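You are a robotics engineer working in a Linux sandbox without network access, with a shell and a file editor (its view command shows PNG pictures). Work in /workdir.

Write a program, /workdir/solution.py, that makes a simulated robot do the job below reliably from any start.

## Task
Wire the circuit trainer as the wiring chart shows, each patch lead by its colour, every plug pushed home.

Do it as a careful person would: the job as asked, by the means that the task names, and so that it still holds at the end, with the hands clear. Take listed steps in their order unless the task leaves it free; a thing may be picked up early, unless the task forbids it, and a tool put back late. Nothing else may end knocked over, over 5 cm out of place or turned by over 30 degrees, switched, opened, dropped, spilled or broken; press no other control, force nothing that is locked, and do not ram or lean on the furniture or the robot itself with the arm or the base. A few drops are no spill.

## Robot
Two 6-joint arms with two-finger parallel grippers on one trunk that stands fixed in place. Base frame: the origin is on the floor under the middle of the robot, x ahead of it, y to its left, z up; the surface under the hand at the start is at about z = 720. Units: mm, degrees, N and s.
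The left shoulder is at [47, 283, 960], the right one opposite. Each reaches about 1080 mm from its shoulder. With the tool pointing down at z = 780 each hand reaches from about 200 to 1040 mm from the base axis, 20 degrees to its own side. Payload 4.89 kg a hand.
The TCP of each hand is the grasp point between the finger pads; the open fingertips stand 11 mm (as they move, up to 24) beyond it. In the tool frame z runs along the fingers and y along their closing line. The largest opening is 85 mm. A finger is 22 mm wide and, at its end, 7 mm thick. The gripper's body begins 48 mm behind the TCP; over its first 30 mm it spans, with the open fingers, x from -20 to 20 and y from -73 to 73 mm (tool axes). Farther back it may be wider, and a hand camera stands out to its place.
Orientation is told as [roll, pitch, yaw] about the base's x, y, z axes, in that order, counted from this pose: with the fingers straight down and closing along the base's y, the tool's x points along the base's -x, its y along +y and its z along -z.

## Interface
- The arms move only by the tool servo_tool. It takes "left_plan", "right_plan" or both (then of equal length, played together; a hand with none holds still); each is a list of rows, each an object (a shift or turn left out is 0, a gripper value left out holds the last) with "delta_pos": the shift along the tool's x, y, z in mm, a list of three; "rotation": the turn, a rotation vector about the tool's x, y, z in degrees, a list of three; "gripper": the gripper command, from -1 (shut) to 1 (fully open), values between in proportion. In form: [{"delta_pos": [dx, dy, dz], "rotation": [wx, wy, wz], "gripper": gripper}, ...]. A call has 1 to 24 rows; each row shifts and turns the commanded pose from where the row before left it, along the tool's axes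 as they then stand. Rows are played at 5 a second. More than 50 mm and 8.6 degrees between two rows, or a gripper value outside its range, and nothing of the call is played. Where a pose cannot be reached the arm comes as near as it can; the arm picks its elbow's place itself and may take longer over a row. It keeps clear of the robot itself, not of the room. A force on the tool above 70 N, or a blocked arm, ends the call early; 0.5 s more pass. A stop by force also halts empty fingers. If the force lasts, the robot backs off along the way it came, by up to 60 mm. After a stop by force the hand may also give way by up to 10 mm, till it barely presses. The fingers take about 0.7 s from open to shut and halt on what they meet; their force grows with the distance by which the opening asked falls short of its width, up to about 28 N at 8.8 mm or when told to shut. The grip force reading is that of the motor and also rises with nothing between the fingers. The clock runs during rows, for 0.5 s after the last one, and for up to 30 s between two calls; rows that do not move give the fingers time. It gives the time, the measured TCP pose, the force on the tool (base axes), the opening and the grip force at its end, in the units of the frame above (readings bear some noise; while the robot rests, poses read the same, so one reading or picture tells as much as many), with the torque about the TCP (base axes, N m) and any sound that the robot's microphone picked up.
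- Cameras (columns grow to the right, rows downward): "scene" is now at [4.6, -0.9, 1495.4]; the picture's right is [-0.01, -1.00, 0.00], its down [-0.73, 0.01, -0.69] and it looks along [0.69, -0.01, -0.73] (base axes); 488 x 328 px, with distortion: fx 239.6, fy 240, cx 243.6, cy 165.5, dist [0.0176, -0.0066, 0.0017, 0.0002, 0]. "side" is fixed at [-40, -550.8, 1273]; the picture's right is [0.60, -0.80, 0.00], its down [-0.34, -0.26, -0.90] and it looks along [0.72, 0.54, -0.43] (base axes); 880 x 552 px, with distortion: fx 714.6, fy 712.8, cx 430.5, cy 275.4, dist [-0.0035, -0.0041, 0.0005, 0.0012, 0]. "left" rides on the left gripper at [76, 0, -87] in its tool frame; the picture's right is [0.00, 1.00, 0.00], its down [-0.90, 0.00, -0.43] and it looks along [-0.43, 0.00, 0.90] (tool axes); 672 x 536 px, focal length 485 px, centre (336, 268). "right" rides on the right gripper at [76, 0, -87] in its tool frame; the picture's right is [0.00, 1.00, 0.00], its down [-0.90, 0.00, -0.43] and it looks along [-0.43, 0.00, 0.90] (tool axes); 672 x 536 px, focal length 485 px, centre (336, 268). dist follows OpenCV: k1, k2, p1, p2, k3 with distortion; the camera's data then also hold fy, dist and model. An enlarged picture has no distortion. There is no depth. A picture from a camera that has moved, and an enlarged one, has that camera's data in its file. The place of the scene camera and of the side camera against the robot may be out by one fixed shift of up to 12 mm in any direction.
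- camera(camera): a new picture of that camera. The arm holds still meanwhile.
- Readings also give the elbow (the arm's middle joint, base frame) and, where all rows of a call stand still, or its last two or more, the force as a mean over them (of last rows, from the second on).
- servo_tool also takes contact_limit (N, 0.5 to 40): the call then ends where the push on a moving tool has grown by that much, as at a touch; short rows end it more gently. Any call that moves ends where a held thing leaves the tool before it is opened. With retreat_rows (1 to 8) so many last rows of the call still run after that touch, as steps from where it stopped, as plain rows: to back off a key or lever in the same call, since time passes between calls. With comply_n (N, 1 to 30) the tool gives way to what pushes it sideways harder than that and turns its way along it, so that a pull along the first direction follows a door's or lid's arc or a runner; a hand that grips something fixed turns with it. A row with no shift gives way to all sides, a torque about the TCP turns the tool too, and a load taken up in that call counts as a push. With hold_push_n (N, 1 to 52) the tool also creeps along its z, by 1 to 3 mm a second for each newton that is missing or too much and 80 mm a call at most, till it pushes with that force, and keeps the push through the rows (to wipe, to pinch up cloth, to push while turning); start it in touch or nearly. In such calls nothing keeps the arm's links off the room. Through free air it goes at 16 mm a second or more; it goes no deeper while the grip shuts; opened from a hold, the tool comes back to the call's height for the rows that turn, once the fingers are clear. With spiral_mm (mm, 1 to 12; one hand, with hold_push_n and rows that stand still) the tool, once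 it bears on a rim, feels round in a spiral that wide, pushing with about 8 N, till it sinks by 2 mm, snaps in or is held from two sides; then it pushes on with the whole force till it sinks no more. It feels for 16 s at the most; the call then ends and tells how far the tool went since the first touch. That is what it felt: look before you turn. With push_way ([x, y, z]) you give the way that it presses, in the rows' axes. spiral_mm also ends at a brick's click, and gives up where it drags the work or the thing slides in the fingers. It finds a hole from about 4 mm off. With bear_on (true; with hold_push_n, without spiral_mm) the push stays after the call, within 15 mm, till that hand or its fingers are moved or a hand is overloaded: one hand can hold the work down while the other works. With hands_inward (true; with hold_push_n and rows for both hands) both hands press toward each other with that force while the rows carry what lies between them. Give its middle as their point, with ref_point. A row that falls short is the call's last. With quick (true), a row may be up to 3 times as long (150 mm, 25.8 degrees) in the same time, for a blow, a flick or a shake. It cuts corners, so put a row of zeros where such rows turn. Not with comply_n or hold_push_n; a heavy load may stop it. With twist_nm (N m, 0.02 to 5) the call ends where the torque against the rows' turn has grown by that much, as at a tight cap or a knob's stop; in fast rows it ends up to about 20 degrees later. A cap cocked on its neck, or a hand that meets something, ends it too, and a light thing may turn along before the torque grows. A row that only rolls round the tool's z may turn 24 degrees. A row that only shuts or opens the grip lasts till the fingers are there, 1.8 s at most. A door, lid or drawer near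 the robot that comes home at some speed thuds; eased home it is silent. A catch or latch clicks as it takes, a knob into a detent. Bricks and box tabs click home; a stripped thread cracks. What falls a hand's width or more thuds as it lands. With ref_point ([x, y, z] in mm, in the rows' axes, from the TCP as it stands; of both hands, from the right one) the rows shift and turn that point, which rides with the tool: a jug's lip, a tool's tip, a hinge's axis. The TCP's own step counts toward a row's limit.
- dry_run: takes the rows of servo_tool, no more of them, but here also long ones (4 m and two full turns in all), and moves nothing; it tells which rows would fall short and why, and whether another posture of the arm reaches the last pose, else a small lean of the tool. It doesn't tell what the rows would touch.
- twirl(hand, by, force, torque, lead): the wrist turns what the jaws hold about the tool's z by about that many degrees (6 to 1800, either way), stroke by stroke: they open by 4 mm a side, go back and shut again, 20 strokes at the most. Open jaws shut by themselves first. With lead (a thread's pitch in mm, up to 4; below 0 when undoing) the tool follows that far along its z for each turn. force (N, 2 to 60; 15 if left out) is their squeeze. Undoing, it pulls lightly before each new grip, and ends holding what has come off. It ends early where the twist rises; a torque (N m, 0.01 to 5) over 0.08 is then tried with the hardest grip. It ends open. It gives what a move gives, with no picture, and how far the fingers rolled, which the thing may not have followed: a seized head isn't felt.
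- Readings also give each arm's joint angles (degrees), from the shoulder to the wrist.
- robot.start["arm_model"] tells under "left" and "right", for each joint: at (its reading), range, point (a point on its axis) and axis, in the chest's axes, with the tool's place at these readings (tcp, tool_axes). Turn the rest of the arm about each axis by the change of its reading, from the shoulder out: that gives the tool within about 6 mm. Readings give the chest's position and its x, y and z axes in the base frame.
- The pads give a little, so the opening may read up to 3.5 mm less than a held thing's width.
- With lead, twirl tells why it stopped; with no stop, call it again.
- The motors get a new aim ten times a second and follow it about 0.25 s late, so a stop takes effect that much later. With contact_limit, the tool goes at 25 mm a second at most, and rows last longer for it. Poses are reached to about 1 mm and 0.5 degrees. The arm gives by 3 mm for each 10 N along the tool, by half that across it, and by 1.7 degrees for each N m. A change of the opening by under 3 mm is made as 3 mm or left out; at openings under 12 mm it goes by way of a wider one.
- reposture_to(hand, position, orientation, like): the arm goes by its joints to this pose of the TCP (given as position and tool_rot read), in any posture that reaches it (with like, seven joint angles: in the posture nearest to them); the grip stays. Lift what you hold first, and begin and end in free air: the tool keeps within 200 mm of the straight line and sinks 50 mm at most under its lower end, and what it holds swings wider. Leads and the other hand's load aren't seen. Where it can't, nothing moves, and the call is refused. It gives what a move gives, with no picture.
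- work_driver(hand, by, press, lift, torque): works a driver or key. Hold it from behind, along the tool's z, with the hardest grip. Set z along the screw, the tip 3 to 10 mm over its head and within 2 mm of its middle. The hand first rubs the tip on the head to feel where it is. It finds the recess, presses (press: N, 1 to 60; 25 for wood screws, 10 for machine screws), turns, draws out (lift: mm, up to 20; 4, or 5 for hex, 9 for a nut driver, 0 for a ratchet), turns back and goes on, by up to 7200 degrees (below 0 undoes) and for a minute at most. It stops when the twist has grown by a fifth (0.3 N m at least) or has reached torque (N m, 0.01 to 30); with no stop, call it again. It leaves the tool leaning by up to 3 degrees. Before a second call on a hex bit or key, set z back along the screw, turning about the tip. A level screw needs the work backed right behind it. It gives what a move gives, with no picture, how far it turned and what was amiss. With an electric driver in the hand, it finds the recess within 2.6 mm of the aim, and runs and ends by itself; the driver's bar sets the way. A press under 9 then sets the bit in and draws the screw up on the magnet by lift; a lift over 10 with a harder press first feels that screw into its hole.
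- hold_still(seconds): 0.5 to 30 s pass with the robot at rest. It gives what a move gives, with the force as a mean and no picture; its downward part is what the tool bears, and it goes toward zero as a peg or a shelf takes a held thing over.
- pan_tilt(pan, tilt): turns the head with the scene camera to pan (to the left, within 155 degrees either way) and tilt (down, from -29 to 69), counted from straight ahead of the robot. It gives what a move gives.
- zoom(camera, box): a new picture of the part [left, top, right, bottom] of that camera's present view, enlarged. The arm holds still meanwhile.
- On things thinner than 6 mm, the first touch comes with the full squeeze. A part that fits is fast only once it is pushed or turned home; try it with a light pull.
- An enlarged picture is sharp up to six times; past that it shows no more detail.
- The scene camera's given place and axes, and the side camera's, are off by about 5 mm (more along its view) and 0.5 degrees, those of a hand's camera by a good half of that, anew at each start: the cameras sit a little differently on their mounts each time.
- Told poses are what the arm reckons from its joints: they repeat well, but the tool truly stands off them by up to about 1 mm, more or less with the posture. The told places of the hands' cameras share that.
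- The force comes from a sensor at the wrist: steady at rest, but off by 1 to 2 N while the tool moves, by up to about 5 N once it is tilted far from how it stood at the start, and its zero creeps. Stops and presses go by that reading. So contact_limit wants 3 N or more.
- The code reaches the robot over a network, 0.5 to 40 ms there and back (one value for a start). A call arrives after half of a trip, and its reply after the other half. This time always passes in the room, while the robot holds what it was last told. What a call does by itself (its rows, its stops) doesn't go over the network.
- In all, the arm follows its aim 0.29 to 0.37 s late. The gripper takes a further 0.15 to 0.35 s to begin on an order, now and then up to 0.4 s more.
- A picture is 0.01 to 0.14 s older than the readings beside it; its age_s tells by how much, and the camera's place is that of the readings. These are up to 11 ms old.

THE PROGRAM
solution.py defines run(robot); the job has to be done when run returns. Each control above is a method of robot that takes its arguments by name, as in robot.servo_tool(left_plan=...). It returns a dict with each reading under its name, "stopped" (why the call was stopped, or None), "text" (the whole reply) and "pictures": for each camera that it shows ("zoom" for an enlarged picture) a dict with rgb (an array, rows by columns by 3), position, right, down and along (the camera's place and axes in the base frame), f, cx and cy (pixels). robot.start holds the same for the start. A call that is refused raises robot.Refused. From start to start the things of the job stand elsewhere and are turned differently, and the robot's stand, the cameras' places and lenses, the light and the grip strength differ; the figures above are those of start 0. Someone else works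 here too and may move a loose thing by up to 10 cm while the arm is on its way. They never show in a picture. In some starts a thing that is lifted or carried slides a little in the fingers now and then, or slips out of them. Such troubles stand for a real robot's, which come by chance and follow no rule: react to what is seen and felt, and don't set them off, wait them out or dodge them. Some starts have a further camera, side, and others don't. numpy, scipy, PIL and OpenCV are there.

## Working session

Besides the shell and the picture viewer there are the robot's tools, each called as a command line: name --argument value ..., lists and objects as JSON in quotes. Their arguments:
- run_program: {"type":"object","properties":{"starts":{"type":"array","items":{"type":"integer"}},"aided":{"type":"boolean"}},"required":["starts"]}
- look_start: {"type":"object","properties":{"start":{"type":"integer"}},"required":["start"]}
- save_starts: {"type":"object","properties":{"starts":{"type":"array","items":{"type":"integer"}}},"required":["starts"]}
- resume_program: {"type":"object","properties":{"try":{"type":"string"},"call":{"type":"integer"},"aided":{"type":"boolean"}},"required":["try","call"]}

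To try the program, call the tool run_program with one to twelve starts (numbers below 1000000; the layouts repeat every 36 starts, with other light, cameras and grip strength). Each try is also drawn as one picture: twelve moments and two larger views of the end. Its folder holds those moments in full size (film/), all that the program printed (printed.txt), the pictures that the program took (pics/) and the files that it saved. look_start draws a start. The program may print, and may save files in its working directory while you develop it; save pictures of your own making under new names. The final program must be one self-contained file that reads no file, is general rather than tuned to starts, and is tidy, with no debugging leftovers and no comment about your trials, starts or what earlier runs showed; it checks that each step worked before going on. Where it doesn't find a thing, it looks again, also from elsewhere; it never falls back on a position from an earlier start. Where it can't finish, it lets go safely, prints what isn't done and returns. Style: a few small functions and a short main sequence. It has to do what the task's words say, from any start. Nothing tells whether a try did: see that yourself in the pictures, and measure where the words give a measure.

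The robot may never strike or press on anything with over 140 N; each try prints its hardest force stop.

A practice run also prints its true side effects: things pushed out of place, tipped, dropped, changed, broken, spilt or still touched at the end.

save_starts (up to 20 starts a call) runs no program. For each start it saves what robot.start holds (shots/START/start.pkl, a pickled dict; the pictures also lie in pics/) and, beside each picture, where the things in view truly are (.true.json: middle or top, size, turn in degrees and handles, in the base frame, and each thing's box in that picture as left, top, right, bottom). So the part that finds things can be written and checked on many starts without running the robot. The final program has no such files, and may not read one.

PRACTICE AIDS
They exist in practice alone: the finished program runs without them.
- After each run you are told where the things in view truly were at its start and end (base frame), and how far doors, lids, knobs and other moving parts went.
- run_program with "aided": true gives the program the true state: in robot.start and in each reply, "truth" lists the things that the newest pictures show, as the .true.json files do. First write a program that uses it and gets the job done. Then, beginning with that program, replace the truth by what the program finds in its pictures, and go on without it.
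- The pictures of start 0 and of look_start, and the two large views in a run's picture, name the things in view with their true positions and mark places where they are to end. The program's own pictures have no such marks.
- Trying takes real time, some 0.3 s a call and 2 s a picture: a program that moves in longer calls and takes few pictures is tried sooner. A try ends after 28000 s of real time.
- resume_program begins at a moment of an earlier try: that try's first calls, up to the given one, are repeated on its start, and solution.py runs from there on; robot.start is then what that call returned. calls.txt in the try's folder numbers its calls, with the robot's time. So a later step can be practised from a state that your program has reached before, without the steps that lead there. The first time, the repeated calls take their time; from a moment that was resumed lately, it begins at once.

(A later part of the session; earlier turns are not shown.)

```bash
cd /workdir; cat src/e_plan.py src/f_work.py
```

```text
# ---------------------------------------------------------------- planning

# The slack of a grasp is the length of cord between the fingers and the plug.
Grasp = namedtuple("Grasp", "cost pose opening slack")

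# Angles between the fingers and the pin at which a plug can be stood up, each with its cost.
# Above 0 the pin leans towards the camera.
LEANS = {0: 0.0, 15: 0.0, 30: 0.0, 45: 0.5, 60: 2.0, -15: 1.0, -60: 4.0, -75: 4.0}
AZIMUTHS = np.arange(0.0, 360.0, 15.0)
DICE = np.random.default_rng(0)


def turning(a, b):
    """The angle between two sets of axes."""
    return np.degrees(np.arccos(np.clip((np.sum(a * b, axis=(-2, -1)) - 1) / 2, -1, 1)))


def pinches(point, axis, leans, shifts, bites):
    """Poses that pinch a rod from above, with a corner of the pads so far along it and so far past it; and their leans."""
    roll, lean, shift, bite = grid(AZIMUTHS, leans, shifts, bites).T[..., None]
    closing = turn(roll * axis) @ unit(np.cross(axis, [1e-3, 0, 1]))
    beside, sign, sin, cos = np.cross(closing, axis), np.where(lean < 0, -1, 1), np.sin(np.radians(lean)), np.cos(np.radians(lean))
    axes = np.stack([sin * axis + cos * beside, closing, cos * axis - sin * beside], -1)
    corner = point + shift * axis - sign * bite * beside
    from_above = axes[:, 2, 2] < -0.35
    return Pose(corner + sign * PAD_HALF * axes[..., 0] - PAD_END * axes[..., 2], axes).pick(from_above), lean[from_above, 0]


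def hold(poses, line):
    """How many of a line's points are well between the pads."""
    x, _, z = np.moveaxis(poses.local(line), -1, 0)
    return np.clip(np.minimum(PAD_HALF - np.abs(x), PAD_END - z) / 3, 0, 1).sum(1)


def tangle(poses, opening, leads):
    """The cost of the leads that lie between or under the fingers, or in the rest of the hand's way."""
    fingers = np.array([[-PAD_HALF - 1, -opening / 2 - 7, PAD_END - 36], [PAD_HALF + 1, opening / 2 + 7, PAD_END]])
    near = leads[norm(leads - poses.p.mean(0)) < 70]
    pinched = (box_distance(poses.local(near), fingers) < 0).sum(1)
    brushed = (hand_distance(poses, opening, leads[::6]) < 1).sum(1)
    return 1.5 * np.sqrt(pinched) + 0.8 * np.sqrt(brushed)


def rate(hand, room, poses, costs, openings, spared, gap, leads, slack=0.0):
    """The best of these poses, as grasps, that keep clear of the kit and stay that far from the spared points."""
    grasps = []
    for extra, opening in enumerate(openings):
        tips = grid([-PAD_HALF, PAD_HALF], np.outer([-1, 1], [5, opening / 2 + 7]).ravel(), [PAD_END])
        index = np.flatnonzero(np.isfinite(costs))
        index = index[room.distance(poses.pick(index).world(tips)).min(1) > 0.6]
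        for width in (opening, opening - 9):
            index = index[hand_distance(poses.pick(index), width, spared).min(1) > gap]
        index = index[hand.arm.solve(poses.pick(index))[1] > 5]
        index = index[np.argsort(costs[index])[:700]]
        clear = room.clearance(hand.arm, poses.pick(index), hand_points(opening))
        index, clear = index[clear > 0.6], clear[clear > 0.6]
        if len(index):
            total = costs[index] + extra + np.maximum(1.2 - clear, 0) + tangle(poses.pick(index), opening, leads)
            grasps += [Grasp(cost, poses.pick(i), opening, slack) for cost, i in zip(total, index)]
    return grasps


def alike(a, b, angle):
    return norm(a.pose.p - b.pose.p) < 22 and turning(a.pose.R, b.pose.R) < angle


def distinct(grasps, count=20):
    """The cheapest grasps, no two alike."""
    chosen = []
    for grasp in sorted(grasps, key=lambda grasp: grasp.cost):
        if len(chosen) < count and not any(alike(grasp, other, 10) for other in chosen):
            chosen.append(grasp)
    return chosen


def body_pinches(plug, axis, leans):
    poses, lean = pinches(plug.centre, axis, leans, np.arange(-26, 5, 2), (4.2, 4.9, 5.6, 8, 11))
    held = hold(poses, plug.centre + np.outer(np.arange(0.5 - PLUG_HALF, PLUG_HALF), plug.pin))
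    return poses, lean, np.where(held > 4, 14 / np.maximum(held, 4), np.inf)


def seating_grasps(hand, room, plug, leads):
    """Grasps in which a plug can be stood in a socket."""
    poses, lean, costs = body_pinches(plug, plug.pin, list(LEANS))
    lowest = ((poses.world([[-PAD_HALF, 0, PAD_END], [PAD_HALF, 0, PAD_END]]) - plug.centre) @ plug.pin).max(1)
    hides_pin = np.maximum(poses.R[:, :, 0] @ plug.boot - 0.3, 0)
    costs = np.where(lowest < 10, costs + [LEANS[a] for a in lean] + 3 * hides_pin, np.inf)
    return distinct(rate(hand, room, poses, costs, (22.0, 17.0), plug.boot_line, 3.8, leads))


def underside(room, plug):
    """The side on which to lay a plug: as it lies but not on its boot, or turned over if its cord holds the pin up."""
    flank, level = np.cross(plug.pin, plug.boot), square_to(-UP, plug.pin)
    upper_flank = flank if flank[2] > 0 else -flank
    if plug.pin[2] > 0.3 and room.kit_distance(plug.tip[None])[0] > 8:
        return upper_flank
    return level if level @ plug.boot < 0 else -upper_flank


def moving_grasps(hand, room, plug, cord, leads):
    """Grasps on a plug's body or on its cord in which it can be laid down elsewhere."""
    grasps, below = [], underside(room, plug)

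    def awkwardness(poses):
        return 0.12 * np.maximum(between(poses.R[..., 2], below) - max(50, between(-UP, below) - 60), 0)

    for axis in (plug.pin, -plug.pin):
        poses, _, costs = body_pinches(plug, axis, [0, 30, 45, 60, 75, 90, -30, -60, -75])
        grasps += rate(hand, room, poses, costs + awkwardness(poses), (22.0, 17.0), plug.boot_line, 3.8, leads)
    pieces = np.r_[[np.r_[plug.boot_line[-1] + 3 * plug.boot, plug.boot]], cord_pieces(cord)]
    gaps = norm(pieces[:, None, :3] - pieces[:, :3])
    slacks = 10 + dijkstra(gaps * np.clip(gaps / 16, 1, 2.5), indices=0)
    for slack, piece in sorted(zip(slacks, pieces.tolist()))[:18]:
        place, way = np.reshape(piece, (2, 3))
        poses, _ = pinches(place, way, (70, 90, -70), (-11,), (1.2, 2.5, 4, 6))
        line = place + np.outer(np.arange(-8, 9, 2), way)
        held, others = hold(poses, line), leads[cKDTree(line).query(leads)[0] > 7.5]
        costs = np.where(held > 2, 2 + 14 / np.maximum(held, 2) + 0.04 * slack + awkwardness(poses), np.inf)
        grasps += rate(hand, room, poses, costs, (15.0,), plug.surface, 1.5, others, slack)
    return distinct(grasps, 30)


def upright(held, socket, height, azimuths):
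    """Tool poses that hold a plug upright with its tip that high over a socket."""
    axes = spin(azimuths) @ TOOL_DOWN @ swing(held.pin, UP)
    return Pose(socket + height * UP - axes @ held.tip, axes)


def hovers(hand, room, held, axes, terminal, leads, wanted):
    """Poses over a terminal from which a held plug can be set in, its cord clear of the wanted terminals; best first."""
    socket = room.socket(terminal)
    poses = upright(held, socket, -PIN_LENGTH, AZIMUTHS)
    stages = stack([poses, poses.shifted(50 * UP), poses.back(35)])
    gap = room.clearance(hand.arm, stages, hand_points(22.0)).reshape(3, -1).min(0)
    margin = hand.arm.solve(stages)[1].reshape(3, -1).min(0)
    costs = 0.3 * np.maximum(10 - gap, 0) + 0.15 * np.maximum(15 - margin, 0) + 0.004 * turning(poses.R, axes)
    boots = poses.R @ held.boot
    cords = socket + boots[:, None] * np.arange(20.0, 101, 10)[:, None]
    for other in wanted - {terminal}:
        costs += 4 * np.exp(-(norm(cords - room.socket(other)).min(1) / 22) ** 2)
    costs += 1.5 * (room.distance(cords[:, :3] + 10 * UP).min(1) < 2) + 0.6 * (boots @ room.kit.R[:, 0] + 1)
    costs += tangle(poses, 22.0, leads)
    return [(costs[i], poses.pick(i).shifted((PIN_LENGTH + 45) * UP)) for i in np.argsort(costs) if gap[i] > 4]


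def easy_to_take(hand, room, spot, pins):
    """For a plug that lies at a spot in each of these directions, the share of nearby directions that let the hand come from its tail."""
    along = square_to(pins, UP)
    axes = np.stack([unit(along + 1.2 * UP), np.cross(along, UP), unit(1.2 * along - UP)], -1)
    poses = Pose(spot + 15 * UP - 25 * axes[..., 2], axes)
    free = np.minimum(room.clearance(hand.arm, poses, hand_points(22.0)), room.clearance(hand.arm, poses.back(50), hand_points(22.0)))
    return ndimage.uniform_filter1d((free > 3) * 1.0, 5, mode="wrap")


def resting_poses(hand, room, held, below, anchor, reach, leads, chance):
    """Poses that lay a held plug on the open part of the board, within reach of its other end; best first."""
    spots = room.kit.world(grid(np.arange(-180, 0, 20), np.arange(-330, 331, 30), [BOARD_Z + PLUG_RADIUS]))
    costs = 0.1 * np.maximum(75 - room.kit_distance(spots, KIT_BOXES[2:]), 0) + 0.1 * np.maximum(norm(spots - anchor) - reach, 0)
    costs += 0.1 * np.maximum(45 - cKDTree(leads).query(spots)[0], 0) + 0.01 * norm(spots - hand.aim.p)
    costs += chance * DICE.random(len(costs))
    options = []
    for index, tilt in product(np.argsort(costs)[:6], (58, 40)):
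        axes = spin(AZIMUTHS) @ TOOL_DOWN @ swing(UP, below, tilt).T
        lowest = (hand.probes @ axes[0, 2]).min()
        places = spots[index] - axes @ held.centre
        places[:, 2] = room.kit.p[2] + BOARD_Z + 1.5 - lowest
        poses = Pose(places, axes)
        gap = np.minimum(room.clearance(hand.arm, poses, hand.probes), room.clearance(hand.arm, poses.back(35), hand.probes))
        drop = (held.surface @ axes[0, 2]).min() - lowest
        total = costs[index] + 0.2 * drop + 0.15 * between(axes[0] @ below, -UP) + 0.01 * turning(axes, hand.aim.R)
        total -= 8 * easy_to_take(hand, room, spots[index], axes @ held.pin) + 1.5 * axes @ held.boot @ unit(anchor - spots[index])
        total += chance * DICE.random(len(total))
        options += [(total[i], poses.pick(i)) for i in np.flatnonzero(gap > 1)]
    return [pose for _, pose in sorted(options, key=lambda option: option[0])]


# ---------------------------------------------------------------- handling one plug

def look_again(hand, room, colour, guesses, stiffness, spans):
    """A plug's pose as one enlarged picture shows it, starting from each guess in turn until one fits well."""
    view, best = hand.close_up(guesses[0].centre + 7 * guesses[0].pin, 80), None
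    for guess in guesses:
        centre, pin, share = fit_body([view], room, colour, guess.centre, guess.pin, spans, stiffness)
        if best is None or share > best.score + 0.08:
            best = Plug(centre, pin, square_to(guess.boot, pin), share)
        if best.score > 0.65:
            break
    return best, view


def find_in_hand(hand, room, colour, held):
    """Where a held plug now sits between the fingers; it may have slid or turned."""
    pivot = np.array([0.0, 0.0, PAD_END - 8])
    slips = [Pose(pivot - turn([0, angle, 0]) @ pivot + slide * held.pin, turn([0, angle, 0]))
             for slide, angle in product((0, 6, -6), (0, 20, -20))]
    guesses = [held.out_of(slip).out_of(hand.pose) for slip in slips]
    seen, view = look_again(hand, room, colour, guesses, 0.1, (7, 5, 4, 3, 2, 1.5, 1, 1))
    held = seen.within(hand.pose) if seen.score > 0.35 else held
    hand.load = held.surface
    return held, view


def take(hand, room, colour, plug, grasp):
    """Grips and lifts a plug; gives its pose in the tool's frame."""
    hand.grip(grasp.opening)
    hand.go(room, grasp.pose.back(50), above=room.kit.p[2] + CARRY_HEIGHT, rest=1)
    pose = grasp.pose
    if not grasp.slack:
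        seen, _ = look_again(hand, room, colour, [plug], 0.5, (4, 3, 2, 1.5, 1))
        if seen.score < 0.15:
            raise Trouble("the plug is not where it was seen")
        if seen.score > 0.4:
            change = swing(plug.pin, seen.pin)
            pose, plug = Pose(seen.centre + change @ (pose.p - plug.centre), change @ pose.R), seen
            pose = pose.shifted(UP * np.clip(0.8 - room.clearance(hand.arm, stack([pose]), hand.probes)[0], 0, 2))
    if hand.follow(stack([stretch(hand.aim, pose.back(10), 10), stretch(pose.back(10), pose, 2)]), contact_limit=6):
        if norm(hand.pose.p - pose.p) > 3.5:
            raise Trouble("the fingers met something on their way to the plug")
        hand.move(hand.pose.shifted(0.5 * UP))
    hand.grip(0.0)
    if not (1.0 < hand.width < 8 if grasp.slack else 11.5 < hand.width < 14.2):
        hand.grip(grasp.opening)
        raise Trouble("the fingers did not close on the plug")
    held, standing = plug.within(hand.pose), plug.pin[2] < -0.9
    hand.load = held.surface
    hand.carefully(hand.aim.shifted(35 * (-plug.pin if standing else UP)), 7, 20 if standing else GUARD)
    return held


def let_go(hand, opening):
    hand.grip(opening)
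    hand.carefully(hand.aim.back(35), 10)


def lay_down(hand, room, poses, slack):
    """Lays what the hand holds down at the first of these poses that it has a clear way to."""
    above = room.kit.p[2] + max(90, 40 + slack)
    pose = next((pose for pose in poses[:30] if hand.route(room, pose.shifted(25 * UP), above=above)), None)
    if pose is None:
        raise Trouble("there is no room to lay the plug down")
    hand.go(room, pose.shifted(25 * UP), above=above, contact_limit=GUARD)
    hand.move(pose, step=3, contact_limit=5)
    let_go(hand, 28.0)


def set_in(hand, room, colour, held, terminal):
    """Lowers a held plug's pin into a socket, and corrects its aim where it lands beside the hole."""
    socket = room.socket(terminal)
    for _ in range(5):
        axes = swing(hand.aim.R @ held.pin, -UP) @ hand.aim.R
        touch = Pose(socket - axes @ held.tip, axes)
        hand.carefully(touch.shifted(4 * UP), 8)
        hand.move(touch.shifted(-(PIN_LENGTH + 2) * UP), step=1.2, contact_limit=8)
        if hand.pose.point(held.tip)[2] < socket[2] - 3:
            hand.move(touch.shifted(-(PIN_LENGTH + 4) * UP), step=1.2, contact_limit=14)
            return
        held, view = find_in_hand(hand, room, colour, held)
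        seen = socket_centre(view, socket)
        socket = socket if seen is None else seen
        plug = held.out_of(hand.pose)
        sight = unit(plug.tip - view.camera.p)
        slide = np.clip((socket[2] - plug.tip[2]) / sight[2], -4, 4)
        held = plug._replace(centre=plug.centre + slide * sight).within(hand.pose)
        hand.move(hand.aim.shifted(4 * UP))
    raise Trouble("the pin did not find socket " + terminal)


def fingertips_over(hand, room, poses, costs, height):
    """Shuts the fingers and brings them that high over the cheapest pose that can be reached; gives that pose."""
    hand.grip(0.0)
    for pose in map(poses.pick, np.argsort(costs)[:np.isfinite(costs).sum()]):
        over = pose.shifted(height * UP)
        if hand.route(room, over, above=over.p[2]):
            hand.go(room, over, above=over.p[2], contact_limit=GUARD)
            return pose
    raise Trouble("the fingertips cannot get there")


def press_home(hand, room, terminal, leads):
    """Presses a plug down with the shut fingertips, ever harder, until it snaps in at its full depth."""
    top = room.socket(terminal) + (2 * PLUG_HALF + PAD_END - 0.3) * UP
    poses = Pose(np.tile(top, (len(AZIMUTHS), 1)), spin(AZIMUTHS) @ TOOL_DOWN)
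    home = fingertips_over(hand, room, poses, 0.02 * turning(poses.R, hand.aim.R) + tangle(poses, 0.0, leads), 24)
    unloaded, push = hand.force[2], 0.0
    hand.move(home.shifted(-6 * UP), step=3, rest=1)
    for _ in range(10):
        push = hand.force[2] - unloaded
        if push > 47 or "snap" in hand.reply["text"] or hand.pose.p[2] < top[2] - 3:
            break
        hand.move(hand.aim.shifted(-np.clip((52 - push) / 3.3, 2, 5) * UP), step=2.5, rest=1)
    proud = hand.pose.p[2] - top[2]
    hand.move(home.shifted(45 * UP), step=15)
    if abs(proud) > 2.2:
        raise Trouble("the plug did not go home in socket " + terminal)


def lying_over(room, terminal, leads):
    """The points of these leads that are in the way of a plug for this terminal."""
    offsets = leads - room.socket(terminal)
    return leads[(norm(offsets[:, :2]) < 7) & (offsets[:, 2] < 45)]


def sweep_aside(hand, room, terminal, leads, chance):
    """Pushes a cord that lies over a socket aside with the shut fingertips."""
    socket, axes = room.socket(terminal), spin(AZIMUTHS) @ TOOL_DOWN
    ways, offset = axes[:, :, 0], lying_over(room, terminal, leads).mean(0) - socket
    starts = Pose(socket + (PAD_END + 1.3) * UP - 20 * ways, axes)
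    gaps = [room.clearance(hand.arm, starts.shifted(length * ways), hand_points(13.0)) for length in (0, 15, 30, 45)]
    costs = tangle(starts, 0.0, leads) - 0.5 * ways @ offset + chance * DICE.random(len(ways))
    start = fingertips_over(hand, room, starts, np.where(np.min(gaps, 0) > 0.5, costs, np.inf), 55)
    hand.move(start, step=4, contact_limit=4)
    hand.move(hand.aim.shifted(45 * start.R[:, 0]), step=4, contact_limit=5)
    hand.carefully(hand.aim.shifted(70 * UP), 10)
```

```bash
cd /workdir; cat src/g_job.py; cat dev/dbg.py dev/mk.sh dev/lg.sh dev/load.py
```

```text
# ---------------------------------------------------------------- the job

# A plan without a terminal only moves its plug into the open. The anchor is the lead's other end.
Plan = namedtuple("Plan", "cost hand plug grasp terminal anchor")

# Where to look for plugs, in the kit's frame.
REGIONS = [(60, 290), (60, -290), (-120, 260), (-120, -260), (-80, 0), (130, 110), (130, -110),
           (200, 340), (200, -340), (20, 480), (20, -480), (-280, 0)]


def merged(leads, but=None):
    return np.concatenate([np.zeros((1, 3))] + [points for colour, points in leads.items() if colour != but])


class Job:
    """The state of the work: what is wired, where loose plugs were last seen and what has been tried."""

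    def __init__(self, robot):
        self.robot, self.hands = robot, [Hand(robot, side) for side in SIDE]
        self.hand, self.room, self.wiring, self.on_panel, self.home = self.hands[0], None, {}, {}, set()
        self.last_seen, self.failed, self.moves, self.sweeps, self.presses = {}, [], Counter(), Counter(), Counter()

    def get_ready(self):
        for hand in self.hands:
            hand.move(hand.rest)
        self.room = find_room(self.robot)
        for hand in self.hands:
            self.switch_to(hand)
            calibrate(hand, self.room)
        self.wiring = read_chart(self.hand, self.room)
        self.check_panel()

    def switch_to(self, hand):
        if hand is not self.hand:
            self.hand.park(self.room)
        self.hand, self.room.kit = hand, hand.kit or self.room.kit

    def ends(self, colour=None):
        return {name for lead, ends in self.wiring.items() for name in ends if colour in (None, lead)}

    def wanted(self, colour=None):
        """The terminals that still lack their plug."""
        return self.ends(colour) - self.room.plugged

    def check_panel(self):
        """Looks at which plugs stand in their sockets, how deep, and at how the cords lie over the panel."""
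        room = self.room
        views = self.hand.survey(room, room.kit.point([-5, 0, 0]), 370)
        if len(views) < 3:
            raise Trouble("the panel could not be looked at")
        self.on_panel = lead_points(views, room, room.kit.point([-50, 0, 0]), 190, 150, step=3.0)
        for colour, name in ((colour, name) for colour in COLOURS for name in self.wiring[colour]):
            filled, plug = standing_plug(views, room, colour, name)
            offset = plug.centre - room.socket(name) - PLUG_HALF * UP
            if filled < 0.3 and plug.score < 0.4:
                room.plugged.discard(name)
            elif plug.score > 0.5 and norm(offset[:2]) < 2.5 and plug.pin[2] < -0.98 and offset[2] < PIN_LENGTH - 1.5:
                room.plugged.add(name)
                if offset[2] > 2.5:
                    self.home.discard(name)
        self.home &= room.plugged

    def failures(self, plug):
        return [plan for plan in self.failed if norm(plan.plug.centre - plug.centre) < 12]

    def doubt(self, plan):
        """The cost of a plan's likeness to those that failed, and of a plug that hardly showed."""
        again = [1 + alike(plan.grasp, old.grasp, 181) + 5 * alike(plan.grasp, old.grasp, 25) for old in self.failures(plan.plug)]
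        return sum(again) + 15 * max(0.55 - plan.plug.score, 0)

    def loose_plugs(self, views, colour, spot):
        """A lead's loose plugs in these views; a faint one no longer counts where taking it has failed."""
        plugs = [plug for plug in find_plugs(views, self.room, colour, spot, 170)
                 if plug.score > min(0.3 + 0.12 * len(self.failures(plug)), 0.6)][:len(self.wanted(colour))]
        if plugs:
            self.last_seen[colour] = np.mean([plug.centre for plug in plugs], 0)
        return plugs

    def hovers(self, hand, colour, held, axes, terminal):
        return hovers(hand, self.room, held, axes, terminal, merged(self.on_panel, colour), self.wanted())

    def workable(self, plan, colour):
        """Whether the hand has a clear way to the plan's grasp, and on to its terminal."""
        hand, grasp, room, above = plan.hand, plan.grasp, self.room, self.room.kit.p[2] + CARRY_HEIGHT
        probes, held, way = hand_points(grasp.opening), plan.plug.within(grasp.pose), stretch(grasp.pose, grasp.pose.back(50), 6)
        if room.clearance(hand.arm, way, probes).min() < 0.6 or not hand.route(room, way.pick(-1), above=above, probes=probes):
            return False
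        return not plan.terminal or any(
            hand.route(room, pose, grasp.pose.shifted(35 * UP), above, np.r_[probes, held.surface])
            for _, pose in self.hovers(hand, colour, held, grasp.pose.R, plan.terminal)[:3])

    def seating_plans(self, colour, plug, anchor, leads):
        for hand in self.hands:
            across = 0.01 * max(-SIDE[hand.side] * plug.centre[1], 0) + (hand is not self.hand)
            for grasp, terminal in product(seating_grasps(hand, self.room, plug, leads), self.wanted(colour)):
                far = 0.03 * max(norm(self.room.socket(terminal) - anchor) - 200, 0) * (len(self.wanted(colour)) > 1)
                for cost, _ in self.hovers(hand, colour, plug.within(grasp.pose), grasp.pose.R, terminal)[:1]:
                    yield Plan(grasp.cost + cost + far + across + 6 * self.presses[terminal], hand, plug, grasp, terminal, anchor)

    def best_plan(self, views, colour, plugs):
        """The cheapest way to go on with a lead: setting a plug in, or moving it into the open. None if there is none."""
        room, plans = self.room, []
        seated = [room.socket(name) for name in self.ends(colour) & room.plugged]
        for plug in plugs:
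            anchor = (seated + [other.centre for other in plugs if other is not plug] + [plug.centre])[0]
            points = lead_points(views, room, plug.centre, 120, 110, plug)
            plans += self.seating_plans(colour, plug, anchor, merged(points))
            plans += [Plan(grasp.cost + 8 + 4 * self.moves[colour], self.hand, plug, grasp, None, anchor)
                      for grasp in moving_grasps(self.hand, room, plug, points[colour], merged(points))]
        plans.sort(key=lambda plan: plan.cost + self.doubt(plan))
        return next((plan for plan in plans if self.workable(plan, colour)), None)

    def search(self, colour):
        """Looks for a lead's loose plugs, first where they were last seen, until there is a plan for one."""
        room, spots = self.room, [self.room.kit.point([x, y, BOARD_Z]) for x, y in REGIONS]
        if colour in self.last_seen:
            spots = sorted(spots + [self.last_seen[colour]], key=lambda spot: norm(spot - self.last_seen[colour]))
        for spot in spots:
            self.switch_to(self.hands[int(room.kit.local(spot[None])[0, 1] < 0)])
            views = self.hand.survey(room, spot)
            if len(views) < 3:
                continue
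            for other in set(COLOURS) - set(self.last_seen) - {colour}:
                self.loose_plugs(views, other, spot)
            plugs = self.loose_plugs(views, colour, spot)
            plan = self.best_plan(views, colour, plugs)
            if plugs and not (plan and plan.plug.score > 0.6 and norm(plan.plug.centre - spot) < 130):
                for plug in [plan.plug] if plan else plugs:
                    views += self.hand.survey(room, plug.centre, 240, 3, FURTHER_VIEWPOINTS)
                plan = self.best_plan(views, colour, self.loose_plugs(views, colour, self.last_seen[colour]))
            if plan:
                return plan, views
        raise Trouble("no loose plug could be found and reached")

    def seat(self, colour, plan, held):
        """Carries a held plug over its socket, sets it in and lets go."""
        hand, room, above = self.hand, self.room, self.room.kit.p[2] + CARRY_HEIGHT
        held, _ = find_in_hand(hand, room, colour, held)
        poses = (pose for _, pose in self.hovers(hand, colour, held, hand.aim.R, plan.terminal))
        pose = next((pose for pose in poses if hand.route(room, pose, above=above)), None)
        if pose is None:
            raise Trouble("the plug cannot be stood in socket " + plan.terminal)
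        hand.go(room, pose, above=above, contact_limit=GUARD, rest=1)
        held, _ = find_in_hand(hand, room, colour, held)
        set_in(hand, room, colour, held, plan.terminal)
        room.plugged.add(plan.terminal)
        self.moves[colour] = self.presses[plan.terminal] = 0
        let_go(hand, 22.0)

    def move_aside(self, colour, plan, held, views):
        """Lays a held plug in the open, where it is easy to take again."""
        room, slack = self.room, plan.grasp.slack
        below = (underside(room, plan.plug) if slack < 45 else -UP) @ plan.grasp.pose.R
        leads = lead_points(views, room, room.kit.point([-90, 250 * SIDE[views[0].side], BOARD_Z]), 130, 35, step=3.5)
        leads = np.r_[merged(leads, colour), merged(self.on_panel, colour)]
        poses = resting_poses(self.hand, room, held, below, plan.anchor, 210 - slack / 2, leads, 2 * self.moves[colour])
        self.moves[colour] += 1
        lay_down(self.hand, room, poses, slack)

    def carry_out(self, colour, plan, views):
        """Takes a plug and seats it; if that is not the plan, or fails, lays it in the open."""
        self.switch_to(plan.hand)
        self.failed.append(plan)
        held = take(self.hand, self.room, colour, plan.plug, plan.grasp)
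        try:
            if plan.terminal:
                self.seat(colour, plan, held)
        finally:
            if self.hand.holds:
                self.move_aside(colour, plan, held, views)
            here = self.hand.pose.point(held.centre)
            drawn = unit(plan.anchor - here) * min(norm(plan.anchor - here), 240)
            self.last_seen[colour] = here + drawn * (plan.terminal in self.room.plugged)
        self.failed.pop()

    def advance(self, colour):
        """One step with a lead: its socket is cleared of cords, or a plug is handled and, once it stands, pressed home."""
        room, others = self.room, merged(self.on_panel, colour)
        for name in self.wanted(colour):
            if len(lying_over(room, name, others)) > 3 and self.sweeps[name] < 4:
                self.sweeps[name] += 1
                return sweep_aside(self.hand, room, name, others, 2 * (self.sweeps[name] - 1))
        for name in self.ends(colour) & room.plugged - self.home:
            if self.presses[name] >= 2:
                room.plugged.remove(name)
                self.last_seen[colour] = room.socket(name)
        if not self.ends(colour) & room.plugged - self.home:
            self.carry_out(colour, *self.search(colour))
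        for name in self.ends(colour) & room.plugged - self.home:
            self.presses[name] += 1
            press_home(self.hand, room, name, others)
            self.presses[name] = 0
            self.home.add(name)

    def get_clear(self):
        """Lowers and lets go of whatever is held, and lifts the hand away."""
        hand, top = self.hand, self.room.kit.p[2] + CARRY_HEIGHT
        if hand.holds:
            way = stretch(hand.aim, hand.aim.shifted(-250 * UP), 5)
            free = np.cumprod(self.room.clearance(hand.arm, way, hand.probes) > 4) > 0
            if free.any():
                hand.follow(way.pick(free), contact_limit=4)
        hand.grip(22.0 if hand.holds else hand.opening)
        if hand.aim.p[2] < top:
            hand.move(hand.aim.back(35), step=10, contact_limit=GUARD)
            hand.move(hand.aim.shifted(max(top - hand.aim.p[2], 0) * UP), step=20, contact_limit=GUARD)

    def attempt(self, step, *arguments):
        try:
            step(*arguments)
        except (Trouble, self.robot.Refused) as trouble:
            print("Trying again:", trouble)
            self.get_clear()

    def wire(self, colour):
        for _ in range(7):
            if not self.ends(colour) <= self.home:
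                self.attempt(self.advance, colour)
                self.attempt(self.check_panel)

    def front_first(self):
        return sorted(COLOURS, key=lambda colour: sum(SOCKETS[TERMINALS.index(name), 0] for name in self.wiring[colour]))


def run(robot):
    job = Job(robot)
    try:
        job.get_ready()
    except (Trouble, robot.Refused) as trouble:
        print("Not done, no lead is wired:", trouble)
        return
    for colour in 3 * job.front_first():
        job.wire(colour)
    job.attempt(job.hand.park, job.room)
    missing = sorted(job.ends() - job.home)
    print("Not done, no plug is home in " + ", ".join(missing) if missing else "All leads are wired.")


import pickle, time, builtins, traceback, os
np.set_printoptions(suppress=True, precision=2, linewidth=200)
LOG = open('dbg.txt', 'w')
DBG = {'t': 0.0, 'n': 0, 'truth': [], 'views': [], 'events': []}
def print(*a, **k):
    builtins.print('%6.1f #%d' % (DBG['t'], DBG['n']), *[round(float(x), 2) if isinstance(x, (float, np.floating)) else x for x in a], file=LOG, flush=True)
class Spy:
    def __init__(self, robot): self.r = robot; self.start = robot.start; self.Refused = robot.Refused
    def __getattr__(self, name):
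        def call(**k):
            r = getattr(self.r, name)(**k)
            DBG['t'] = r.get('t', DBG['t']); DBG['n'] += 1
            if r.get('pictures') and 'truth' in r: DBG['truth'] = r['truth']
            if 'heard' in r['text']: print('      heard' if 'snap' in r['text'] else '  heard', r['text'].split('heard')[1][:40].split('\n')[0])
            if r.get('stopped') and 'force on the tool changed' not in r['stopped']: print('  STOP', r['stopped'][:100])
            return r
        return call
_vi = View.__init__
def _view_init(self, picture, hand=None):
    _vi(self, picture, hand); self.id = len(DBG['views']); self.truth = DBG['truth']; self.t = DBG['t']
    DBG['views'].append(dict({k: v for k, v in vars(self).items() if k != 'maps'}, told=tuple(self.told), camera=tuple(self.camera),
        rgb=cv2.imencode('.jpg', np.asarray(picture['rgb'], np.uint8), [1, 98, cv2.IMWRITE_JPEG_SAMPLING_FACTOR, cv2.IMWRITE_JPEG_SAMPLING_FACTOR_444])[1]))
View.__init__ = _view_init
def plain(x):
    if isinstance(x, View): return x.id
    if isinstance(x, Room): return ('Room', tuple(x.kit), tuple(x.chart), set(x.plugged))
    if isinstance(x, Hand): return ('Hand', x.side, tuple(x.aim), x.opening, x.load)
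    if isinstance(x, Job): return ('Job', plain(x.room), plain(x.on_panel), plain(x.failed), dict(x.moves), plain(x.hand))
    if isinstance(x, (Pose, Plug, Grasp, Plan)): return (type(x).__name__,) + tuple(plain(y) for y in x)
    if isinstance(x, (list, tuple)): return [plain(y) for y in x]
    if isinstance(x, dict): return {k: plain(v) for k, v in x.items()}
    return x
def truth_of(view, colour, plug):
    T = [t for t in view.truth if t['name'] == colour + ' patch plug']
    if not T: return ''
    t = min(T, key=lambda t: norm(plug.centre + 7 * plug.pin - t['centre']))
    return 'err %.0f' % norm(plug.centre + 7 * plug.pin - t['centre'])
def spy(owner, name, after=None, before=None):
    f = owner[name] if isinstance(owner, dict) else getattr(owner, name)
    def g(*a, **k):
        e = dict(name=name, t=DBG['t'], n=DBG['n'], args=plain(a), v=len(DBG['views'])); DBG['events'].append(e); e['i'] = len(DBG['events']) - 1
        if before: before(e, *a)
        r = f(*a, **k); e['out'] = plain(r)
        if after: after(e, r, *a)
        return r
    if isinstance(owner, dict): owner[name] = g
    else: setattr(owner, name, g)
def ints(v): return ','.join('%.0f' % x for x in v)
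def _lp(e, r, job, views, colour, spot):
    K = job.room.kit
    print('e%d' % e['i'], colour, 'v%d+%d' % (views[0].id, len(views)), '@' + ints(K.local(spot[None])[0, :2]), ' | '.join('%s pin %s s%.2f %s' % (ints(K.local(p.centre[None])[0]), ints(10 * p.pin @ K.R), p.score, truth_of(views[-1], colour, p)) for p in r))
def _co(e, job, colour, plan, *a):
    h = plan.plug.within(plan.grasp.pose)
    print('e%d PLAN' % e['i'], plan.hand.side[0], colour, ints(job.room.kit.local(plan.plug.centre[None])[0]), '->', plan.terminal, 'slack %.0f' % plan.grasp.slack if plan.grasp.slack else 'lean %d' % np.degrees(np.arctan2(h.pin[0], h.pin[2])),
          'cost %.1f/%.1f tilt %d' % (plan.cost, plan.grasp.cost, between(plan.grasp.pose.R[:, 2], -UP)))
def _cp(e, r, job):
    near = {n: norm((merged(job.on_panel, c) - job.room.socket(n))[:, :2]).min() for c in COLOURS for n in job.wanted(c)}
    print('e%d PANEL v%d' % (e['i'], e['v']), 'home', ''.join(n + ' ' for n in sorted(job.home)), 'proud', sorted(job.room.plugged - job.home), ' '.join('%s:%.0f' % x for x in near.items() if x[1] < 15))
def _sp(e, r, views, room, colour, name):
    if name in room.plugged or r[0] > 0.2: print('      stand', name, 'fill %.2f s%.2f' % (r[0], r[1].score), (r[1].centre - room.socket(name) - 17 * UP).round(1))
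def _la(e, r, hand, room, colour, guesses, *a):
    print('    look e%d v%d' % (e['i'], r[1].id), ((r[0].centre - guesses[0].centre) @ hand.pose.R).round(1), 'ang %.0f s%.2f' % (between(r[0].pin, guesses[0].pin), r[0].score), truth_of(r[1], colour, r[0]))
spy(Job, 'loose_plugs', _lp); spy(Job, 'carry_out', before=_co); spy(Job, 'best_plan'); spy(Job, 'check_panel', _cp)
G = globals(); spy(G, 'look_again', _la); spy(G, 'standing_plug', _sp)
spy(G, 'sweep_aside', before=lambda e, hand, room, name, *a: print('e%d SWEEP' % e['i'], name))
spy(G, 'set_in', lambda e, r, hand, room, colour, held, name: print('  set in', name, 'looks', len(DBG['views']) - e['v'], 'depth %.1f' % (room.socket(name)[2] - hand.pose.point(held.tip)[2]), 'boot', ints(10 * hand.pose.R @ held.boot @ room.kit.R)))
spy(G, 'let_go', before=lambda e, hand, opening: opening == 28 and print('  laid at', ints(hand.kit.local(hand.pose.p[None])[0]), 'tilt %d' % between(hand.pose.R[:, 2], -UP)))
_play = Hand.play
def play(self, rows, **k):
    r = _play(self, rows, **k)
    if self.opening == 0 and (abs(self.force[2]) > 10 or 'gripper' in rows[0]): print('      force', self.force, 'z %.1f' % (self.pose.p[2] - self.kit.p[2] - 58.1), 'w', self.width)
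    return r
Hand.play = play
_run = run
def run(robot):
    t0 = time.time()
    try: _run(Spy(robot))
    except Exception: print(traceback.format_exc()); builtins.print(traceback.format_exc()[-300:])
    print('real %.0f cpu %.0f' % (time.time() - t0, time.process_time()))
    pickle.dump(dict(DBG, start={k: v for k, v in robot.start.items() if k != 'pictures'}), open('dbg.pkl', 'wb'))
#!/bin/bash
cd /workdir; cat src/*.py dev/dbg.py $1 > solution.py; python -m py_compile solution.py && python -m pyflakes solution.py 2>/dev/null | head
#!/bin/bash
# condensed log: lg.sh RUNDIR [depth: 2 = hide lines indented by >= 4]
grep -v "^ *[0-9.]* #[0-9]*  \{${2:-4},\}" $1/dbg.txt | sed 's/^ *//; s/\.[0-9] #/ #/' | cut -c1-150
import sys,glob,pickle,time,os
sys.path.insert(0,'/workdir/dev')
from mont import mont
for f in sorted(glob.glob('/workdir/src/*.py')): exec(compile(open(f).read(),f,'exec'))
np.set_printoptions(suppress=True,precision=2,linewidth=180)
def unconv(x):
    if isinstance(x,dict) and 'rgb' in x:
        v=View.__new__(View); v.__dict__.update(x); v.rgb=v.rgb.astype(np.float32); v.told=Pose(*v.told); v.camera=Pose(*v.camera); v.maps={}; return v
    if isinstance(x,tuple) and len(x)==2 and isinstance(x[0],np.ndarray): return Pose(*x)
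    if isinstance(x,list): return [unconv(y) for y in x]
    return x
DATA={int(p.split('start')[1].split('/')[0]):p for p in glob.glob('/workdir/runs/00[89]_*/data.pkl')}
def load(s): return {k:unconv(v) for k,v in pickle.load(open(DATA[s],'rb')).items()}
def bgr(v): return np.ascontiguousarray(v.rgb[:,:,::-1].astype(np.uint8))
def show(ims,cols,sc=1,name='a'):
    cv2.imwrite(f'/workdir/dev/{name}.png',mont([cv2.resize(i,None,fx=sc,fy=sc,interpolation=cv2.INTER_AREA) for i in ims],cols))
def draw(v,plugs,pts=None,cord=None):
    im=bgr(v)
    if pts is not None and len(pts):
        for q in v.project(pts): cv2.circle(im,tuple(q.round().astype(int)),0,(255,255,255),-1)
    for p in plugs:
        for q in v.project(outline(v,p.centre,p.pin)[0]): cv2.circle(im,tuple(q.round().astype(int)),1,(0,255,0),-1)
        for a,b,c in ((p.centre+17*p.pin,p.centre+31*p.pin,(255,0,255)),(p.centre+7*p.pin+7*p.boot,p.centre+7*p.pin+17*p.boot,(255,255,0))):
            cv2.line(im,*[tuple(v.project(x).round().astype(int)) for x in (a,b)],c,1)
    if cord is not None:
        for q in v.project(cord): cv2.circle(im,tuple(q.round().astype(int)),2,(255,0,255),-1)
    return im
def crop(im,v,p,r):
    c=np.clip(v.project(np.array(p,float)).astype(int),r,[im.shape[1]-r,im.shape[0]-r]); return im[c[1]-r:c[1]+r,c[0]-r:c[0]+r]
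def refit_chart(D):
    pl,q=find_marks(D['chart','left'],CHART_RINGS,TABLE_Z,CHART_LEAN,place_of(D['chartpose']),(42,42,9))
    return standing_at(pl,TABLE_Z,CHART_LEAN)
class Run:
    def __init__(s,name):
        s.D=pickle.load(open(f'/workdir/runs/{name}/dbg.pkl','rb')); s.events=s.D['events']; s.cache={}
    def view(s,i):
        x=dict(s.D['views'][i]); v=View.__new__(View); v.__dict__.update(x)
        v.rgb=cv2.imdecode(x['rgb'],1).astype(np.float32); v.told=Pose(*v.told); v.camera=Pose(*v.camera); v.maps={}; return v
    def back(s,x):
        if isinstance(x,tuple) and x and isinstance(x[0],str):
            k=x[0]
            if k=='Room': r=Room(Pose(*x[1]),Pose(*x[2])); r.plugged=set(x[3]); return r
            if k=='Hand':
                class R: pass
                rb=R(); rb.start=s.D['start']; rb.dry_run=lambda **k:{'text':'every row is in reach'}; h=Hand(rb,x[1]); h.aim=Pose(*x[2]); h.opening=x[3]; h.load=x[4] if len(x)>4 else h.load; return h
            if k=='Job':
                class R: pass
                rb=R(); rb.start=s.D['start']; j=Job(rb); j.room=s.back(x[1]); j.on_panel=x[2]; j.failed=s.back(x[3]) if len(x)>5 else []; j.moves=Counter(x[4])
                if len(x)>5: h=s.back(x[5]); j.hands=[h if o.side==h.side else o for o in j.hands]; j.hand=h
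                for o in j.hands: o.aim=o.aim if len(x)>5 and o is j.hand else o.rest
                j.wiring={'red':('L','95'),'black':('13','96'),'yellow':('A1','14'),'blue':('N','A2')}; return j
            return globals()[k](*[s.back(y) for y in x[1:]])
        if isinstance(x,list): return [s.back(y) for y in x]
        return x
    def lp(s,i):
        e=s.events[i]; job,views,colour,spot=s.back(e['args']); return job,[s.view(k) for k in views],colour,spot,s.back(e.get('out'))
```

```bash
cd /workdir; ls runs | tail -20; nproc; free -g | head -2; cat dev/t_look.py dev/t_v.py; dev/lg.sh runs/014_start3 | head -70
```

```text
009_start17
009_start19
009_start22
009_start23
009_start25
009_start30
009_start32
009_start35
009_start5
009_start8
010_start1
010_start30
011_start30
012_start30
013_start0
013_start17
013_start23
013_start30
014_start2
014_start3
2
               total        used        free      shared  buff/cache   available
Mem:               3           0           3           0           0           3
exec(open('/workdir/dev/load.py').read())
ims=[]
for name,evs in eval(sys.argv[1]):
  R=Run(name)
  for i in evs:
    e=R.events[i]; hand,room,colour,guesses=R.back(e['args'][:4]); seen,vi=R.back(e['out']); v=R.view(vi)
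    im=draw(v,[seen])
    for q in v.project(outline(v,guesses[0].centre,guesses[0].pin)[0]): cv2.circle(im,tuple(q.round().astype(int)),2,(0,0,255),-1)
    ims.append(cv2.resize(im,(400,400)))
show(ims,4,0.85)
exec(open('/workdir/dev/load.py').read())
R=Run(sys.argv[1]); show([cv2.resize(bgr(R.view(i)),(448,358),interpolation=cv2.INTER_AREA) for i in eval(sys.argv[2])],3,float(sys.argv[3]) if len(sys.argv)>3 else 1)
58 #38 e0 PANEL v14 home  proud [] L:3 95:1 14:14 A1:1 A2:1 N:3
58 #38 e9 SWEEP A2
99 #52 e10 PANEL v18 home  proud [] L:3 95:1 14:14 A1:1 A2:1 N:1
99 #52 e19 SWEEP A2
138 #66 e20 PANEL v22 home  proud [] L:3 95:1 14:14 A1:1 A2:1 N:3
138 #66 e29 SWEEP A2
178 #80 e30 PANEL v26 home  proud [] L:13 95:1 14:14 A1:1 A2:1 N:1
178 #80 e39 SWEEP A2
220 #94 e40 PANEL v30 home  proud [] 95:1 14:14 A1:1 A2:1 N:1
234 #103 e49 red v34+4 @60,290 80,367,-37 pin -0,-10,1 s0.90 err 2 | 54,289,-10 pin -0,-0,-10 s0.82 err 1
234 #103 e50 black v34+4 @60,290 83,268,-37 pin 5,-8,0 s0.69 err 1 | 144,269,-44 pin 4,9,-2 s0.65 err 1
234 #103 e51 yellow v34+4 @60,290 
234 #103 e52 blue v34+4 @60,290 
249 #112 e54 yellow v38+4 @60,-290 55,-240,-10 pin -0,0,-10 s0.82 err 1 | 55,-195,-9 pin -0,0,-10 s0.80 err 1
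249 #112 e55 blue v38+4 @60,-290 24,-392,-46 pin -4,9,2 s0.85 err 1 | 55,-290,-10 pin 0,-0,-10 s0.85 err 1
249 #112 e57 PLAN r blue 55,-290,-10 -> A2 lean 0 cost 3.3/0.7 tilt 0
288 #124   set in A2 looks 0 depth 4.3 boot -10,-1,0
298 #130 Trying again: the plug did not go home in socket A2
314 #141 e63 PANEL v45 home  proud ['A1'] L:0 95:1 14:14 A2:1 N:3
324 #149 e72 blue v49+4 @8,-340 -4,-387,-45 pin -0,10,1 s0.90 err 1
324 #149 e74 PLAN r blue -4,-387,-45 -> None lean 44 cost 10.0/2.0 tilt 51
352 #157   laid at -84,-350,-14 tilt 45
367 #168 e77 PANEL v54 home  proud ['A1'] L:0 95:1 14:14 A2:1 N:3
377 #176 e86 blue v58+4 @-85,-354 -79,-330,-37 pin 3,10,0 s0.85 err 1
377 #176 e88 PLAN r blue -79,-330,-37 -> A2 lean 45 cost 9.7/2.5 tilt 45
414 #189   set in A2 looks 0 depth 9.1 boot -9,5,-0
439 #205 e94 PANEL v65 home A2  proud ['A1'] L:3 95:1 14:14 N:1
454 #214 e103 black v69+4 @114,269 84,269,-38 pin 5,-8,0 s0.75 err 0 | 144,269,-44 pin 4,9,-2 s0.71 err 0
454 #214 e105 PLAN l black 144,269,-44 -> 96 lean 45 cost 5.3/2.8 tilt 32
472 #222   STOP stopped in row 1 (left hand): the held thing left the tool; the commanded pose is now the measured o
472 #222 Trying again: the left hand did not arrive (stopped in row 1 (left hand): the held thing left the tool; the commanded pose is now the measure
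489 #233 e108 PANEL v75 home  proud ['A1', 'A2', 'N'] L:0 95:1 14:14
500 #241 e117 black v79+4 @144,269 83,269,-37 pin 5,-8,0 s0.73 err 0 | 145,271,-44 pin 3,9,-2 s0.71 err 1
500 #241 e119 PLAN l black 145,271,-44 -> None lean -120 cost 10.1/2.1 tilt 45
534 #249   laid at -65,300,-13 tilt 33
549 #260 e122 PANEL v84 home  proud ['A1', 'A2', 'N'] L:0 95:1 14:14
559 #268 e131 black v88+4 @-64,319 -44,313,-19 pin -5,-0,-9 s0.80 err 1 | 85,264,-38 pin 4,-9,0 s0.52 err 1
559 #268 e133 PLAN l black -44,313,-19 -> 96 lean 14 cost 3.2/0.8 tilt 20
599 #280   set in 96 looks 0 depth 5.7 boot -10,3,0
621 #295 e139 PANEL v95 home 96  proud ['A1', 'A2', 'N'] L:0 95:1 14:14
632 #303 e148 black v99+4 @64,234 81,260,-34 pin 4,-9,-3 s0.67 err 0
632 #303 e150 PLAN l black 81,260,-34 -> None slack 49 cost 13.5/5.5 tilt 10
658 #310   laid at -28,196,6 tilt 10
672 #321 e152 PANEL v103 home 96  proud ['A1', 'A2', 'N'] L:0 95:1 14:14
681 #329 e161 black v107+4 @-38,235 -8,238,-33 pin -9,-3,-3 s0.71 err 1
681 #329 e163 PLAN l black -8,238,-33 -> 13 lean 45 cost 2.5/1.7 tilt 26
722 #341   set in 13 looks 0 depth 8.2 boot -3,-9,0
745 #357 e169 PANEL v114 home 13 96  proud ['A1', 'A2', 'N'] L:0 95:1 14:14
761 #361 Trying again: the plug did not go home in socket A1
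777 #372 e178 PANEL v118 home 13 96  proud ['A1', 'A2', 'N'] L:0 95:1 14:14
793 #376 Trying again: the plug did not go home in socket A1
807 #387 e187 PANEL v122 home 13 96  proud ['A1', 'A2', 'N'] L:0 95:1 14:14
822 #396 e196 yellow v126+4 @-19,-124 55,-240,-10 pin 0,-1,-10 s0.88 err 1 | 55,-195,-10 pin -0,-0,-10 s0.76 err 1
837 #402 e198 yellow v126+7 @55,-218 55,-241,-10 pin 0,-0,-10 s0.83 err 2 | 55,-195,-10 pin -0,0,-10 s0.75 err 1
837 #402 e200 PLAN r yellow 55,-241,-10 -> 14 lean 0 cost 0.7/0.7 tilt 2
884 #415   set in 14 looks 0 depth 11.1 boot -10,0,0
908 #430 e206 PANEL v136 home 13 14 96  proud ['A2', 'N'] L:3 95:1 A1:1
908 #430 e215 SWEEP A1
948 #444 e216 PANEL v140 home 13 14 96  proud ['A2'] L:3 95:1 A1:1 N:1
948 #444 e225 SWEEP A1
987 #458 e226 PANEL v144 home 13 14 96  proud ['A2'] L:3 95:1 A1:1 N:1
987 #458 e235 SWEEP A1
1028 #472 e236 PANEL v148 home 13 14 96  proud ['A2'] 95:1 A1:1 N:1
1028 #472 e245 SWEEP A1
1067 #486 e246 PANEL v152 home 13 14 96  proud ['A2'] L:3 95:1 A1:5 N:3
1067 #486 e255 SWEEP 95
1101 #500 e256 PANEL v156 home 13 14 96  proud ['A1', 'A2'] 95:1 N:1
1101 #500 e265 SWEEP 95
1135 #514 e266 PANEL v160 home 13 14 96  proud ['A1', 'A2'] L:3 95:1 N:3
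1135 #514 e275 SWEEP 95
```

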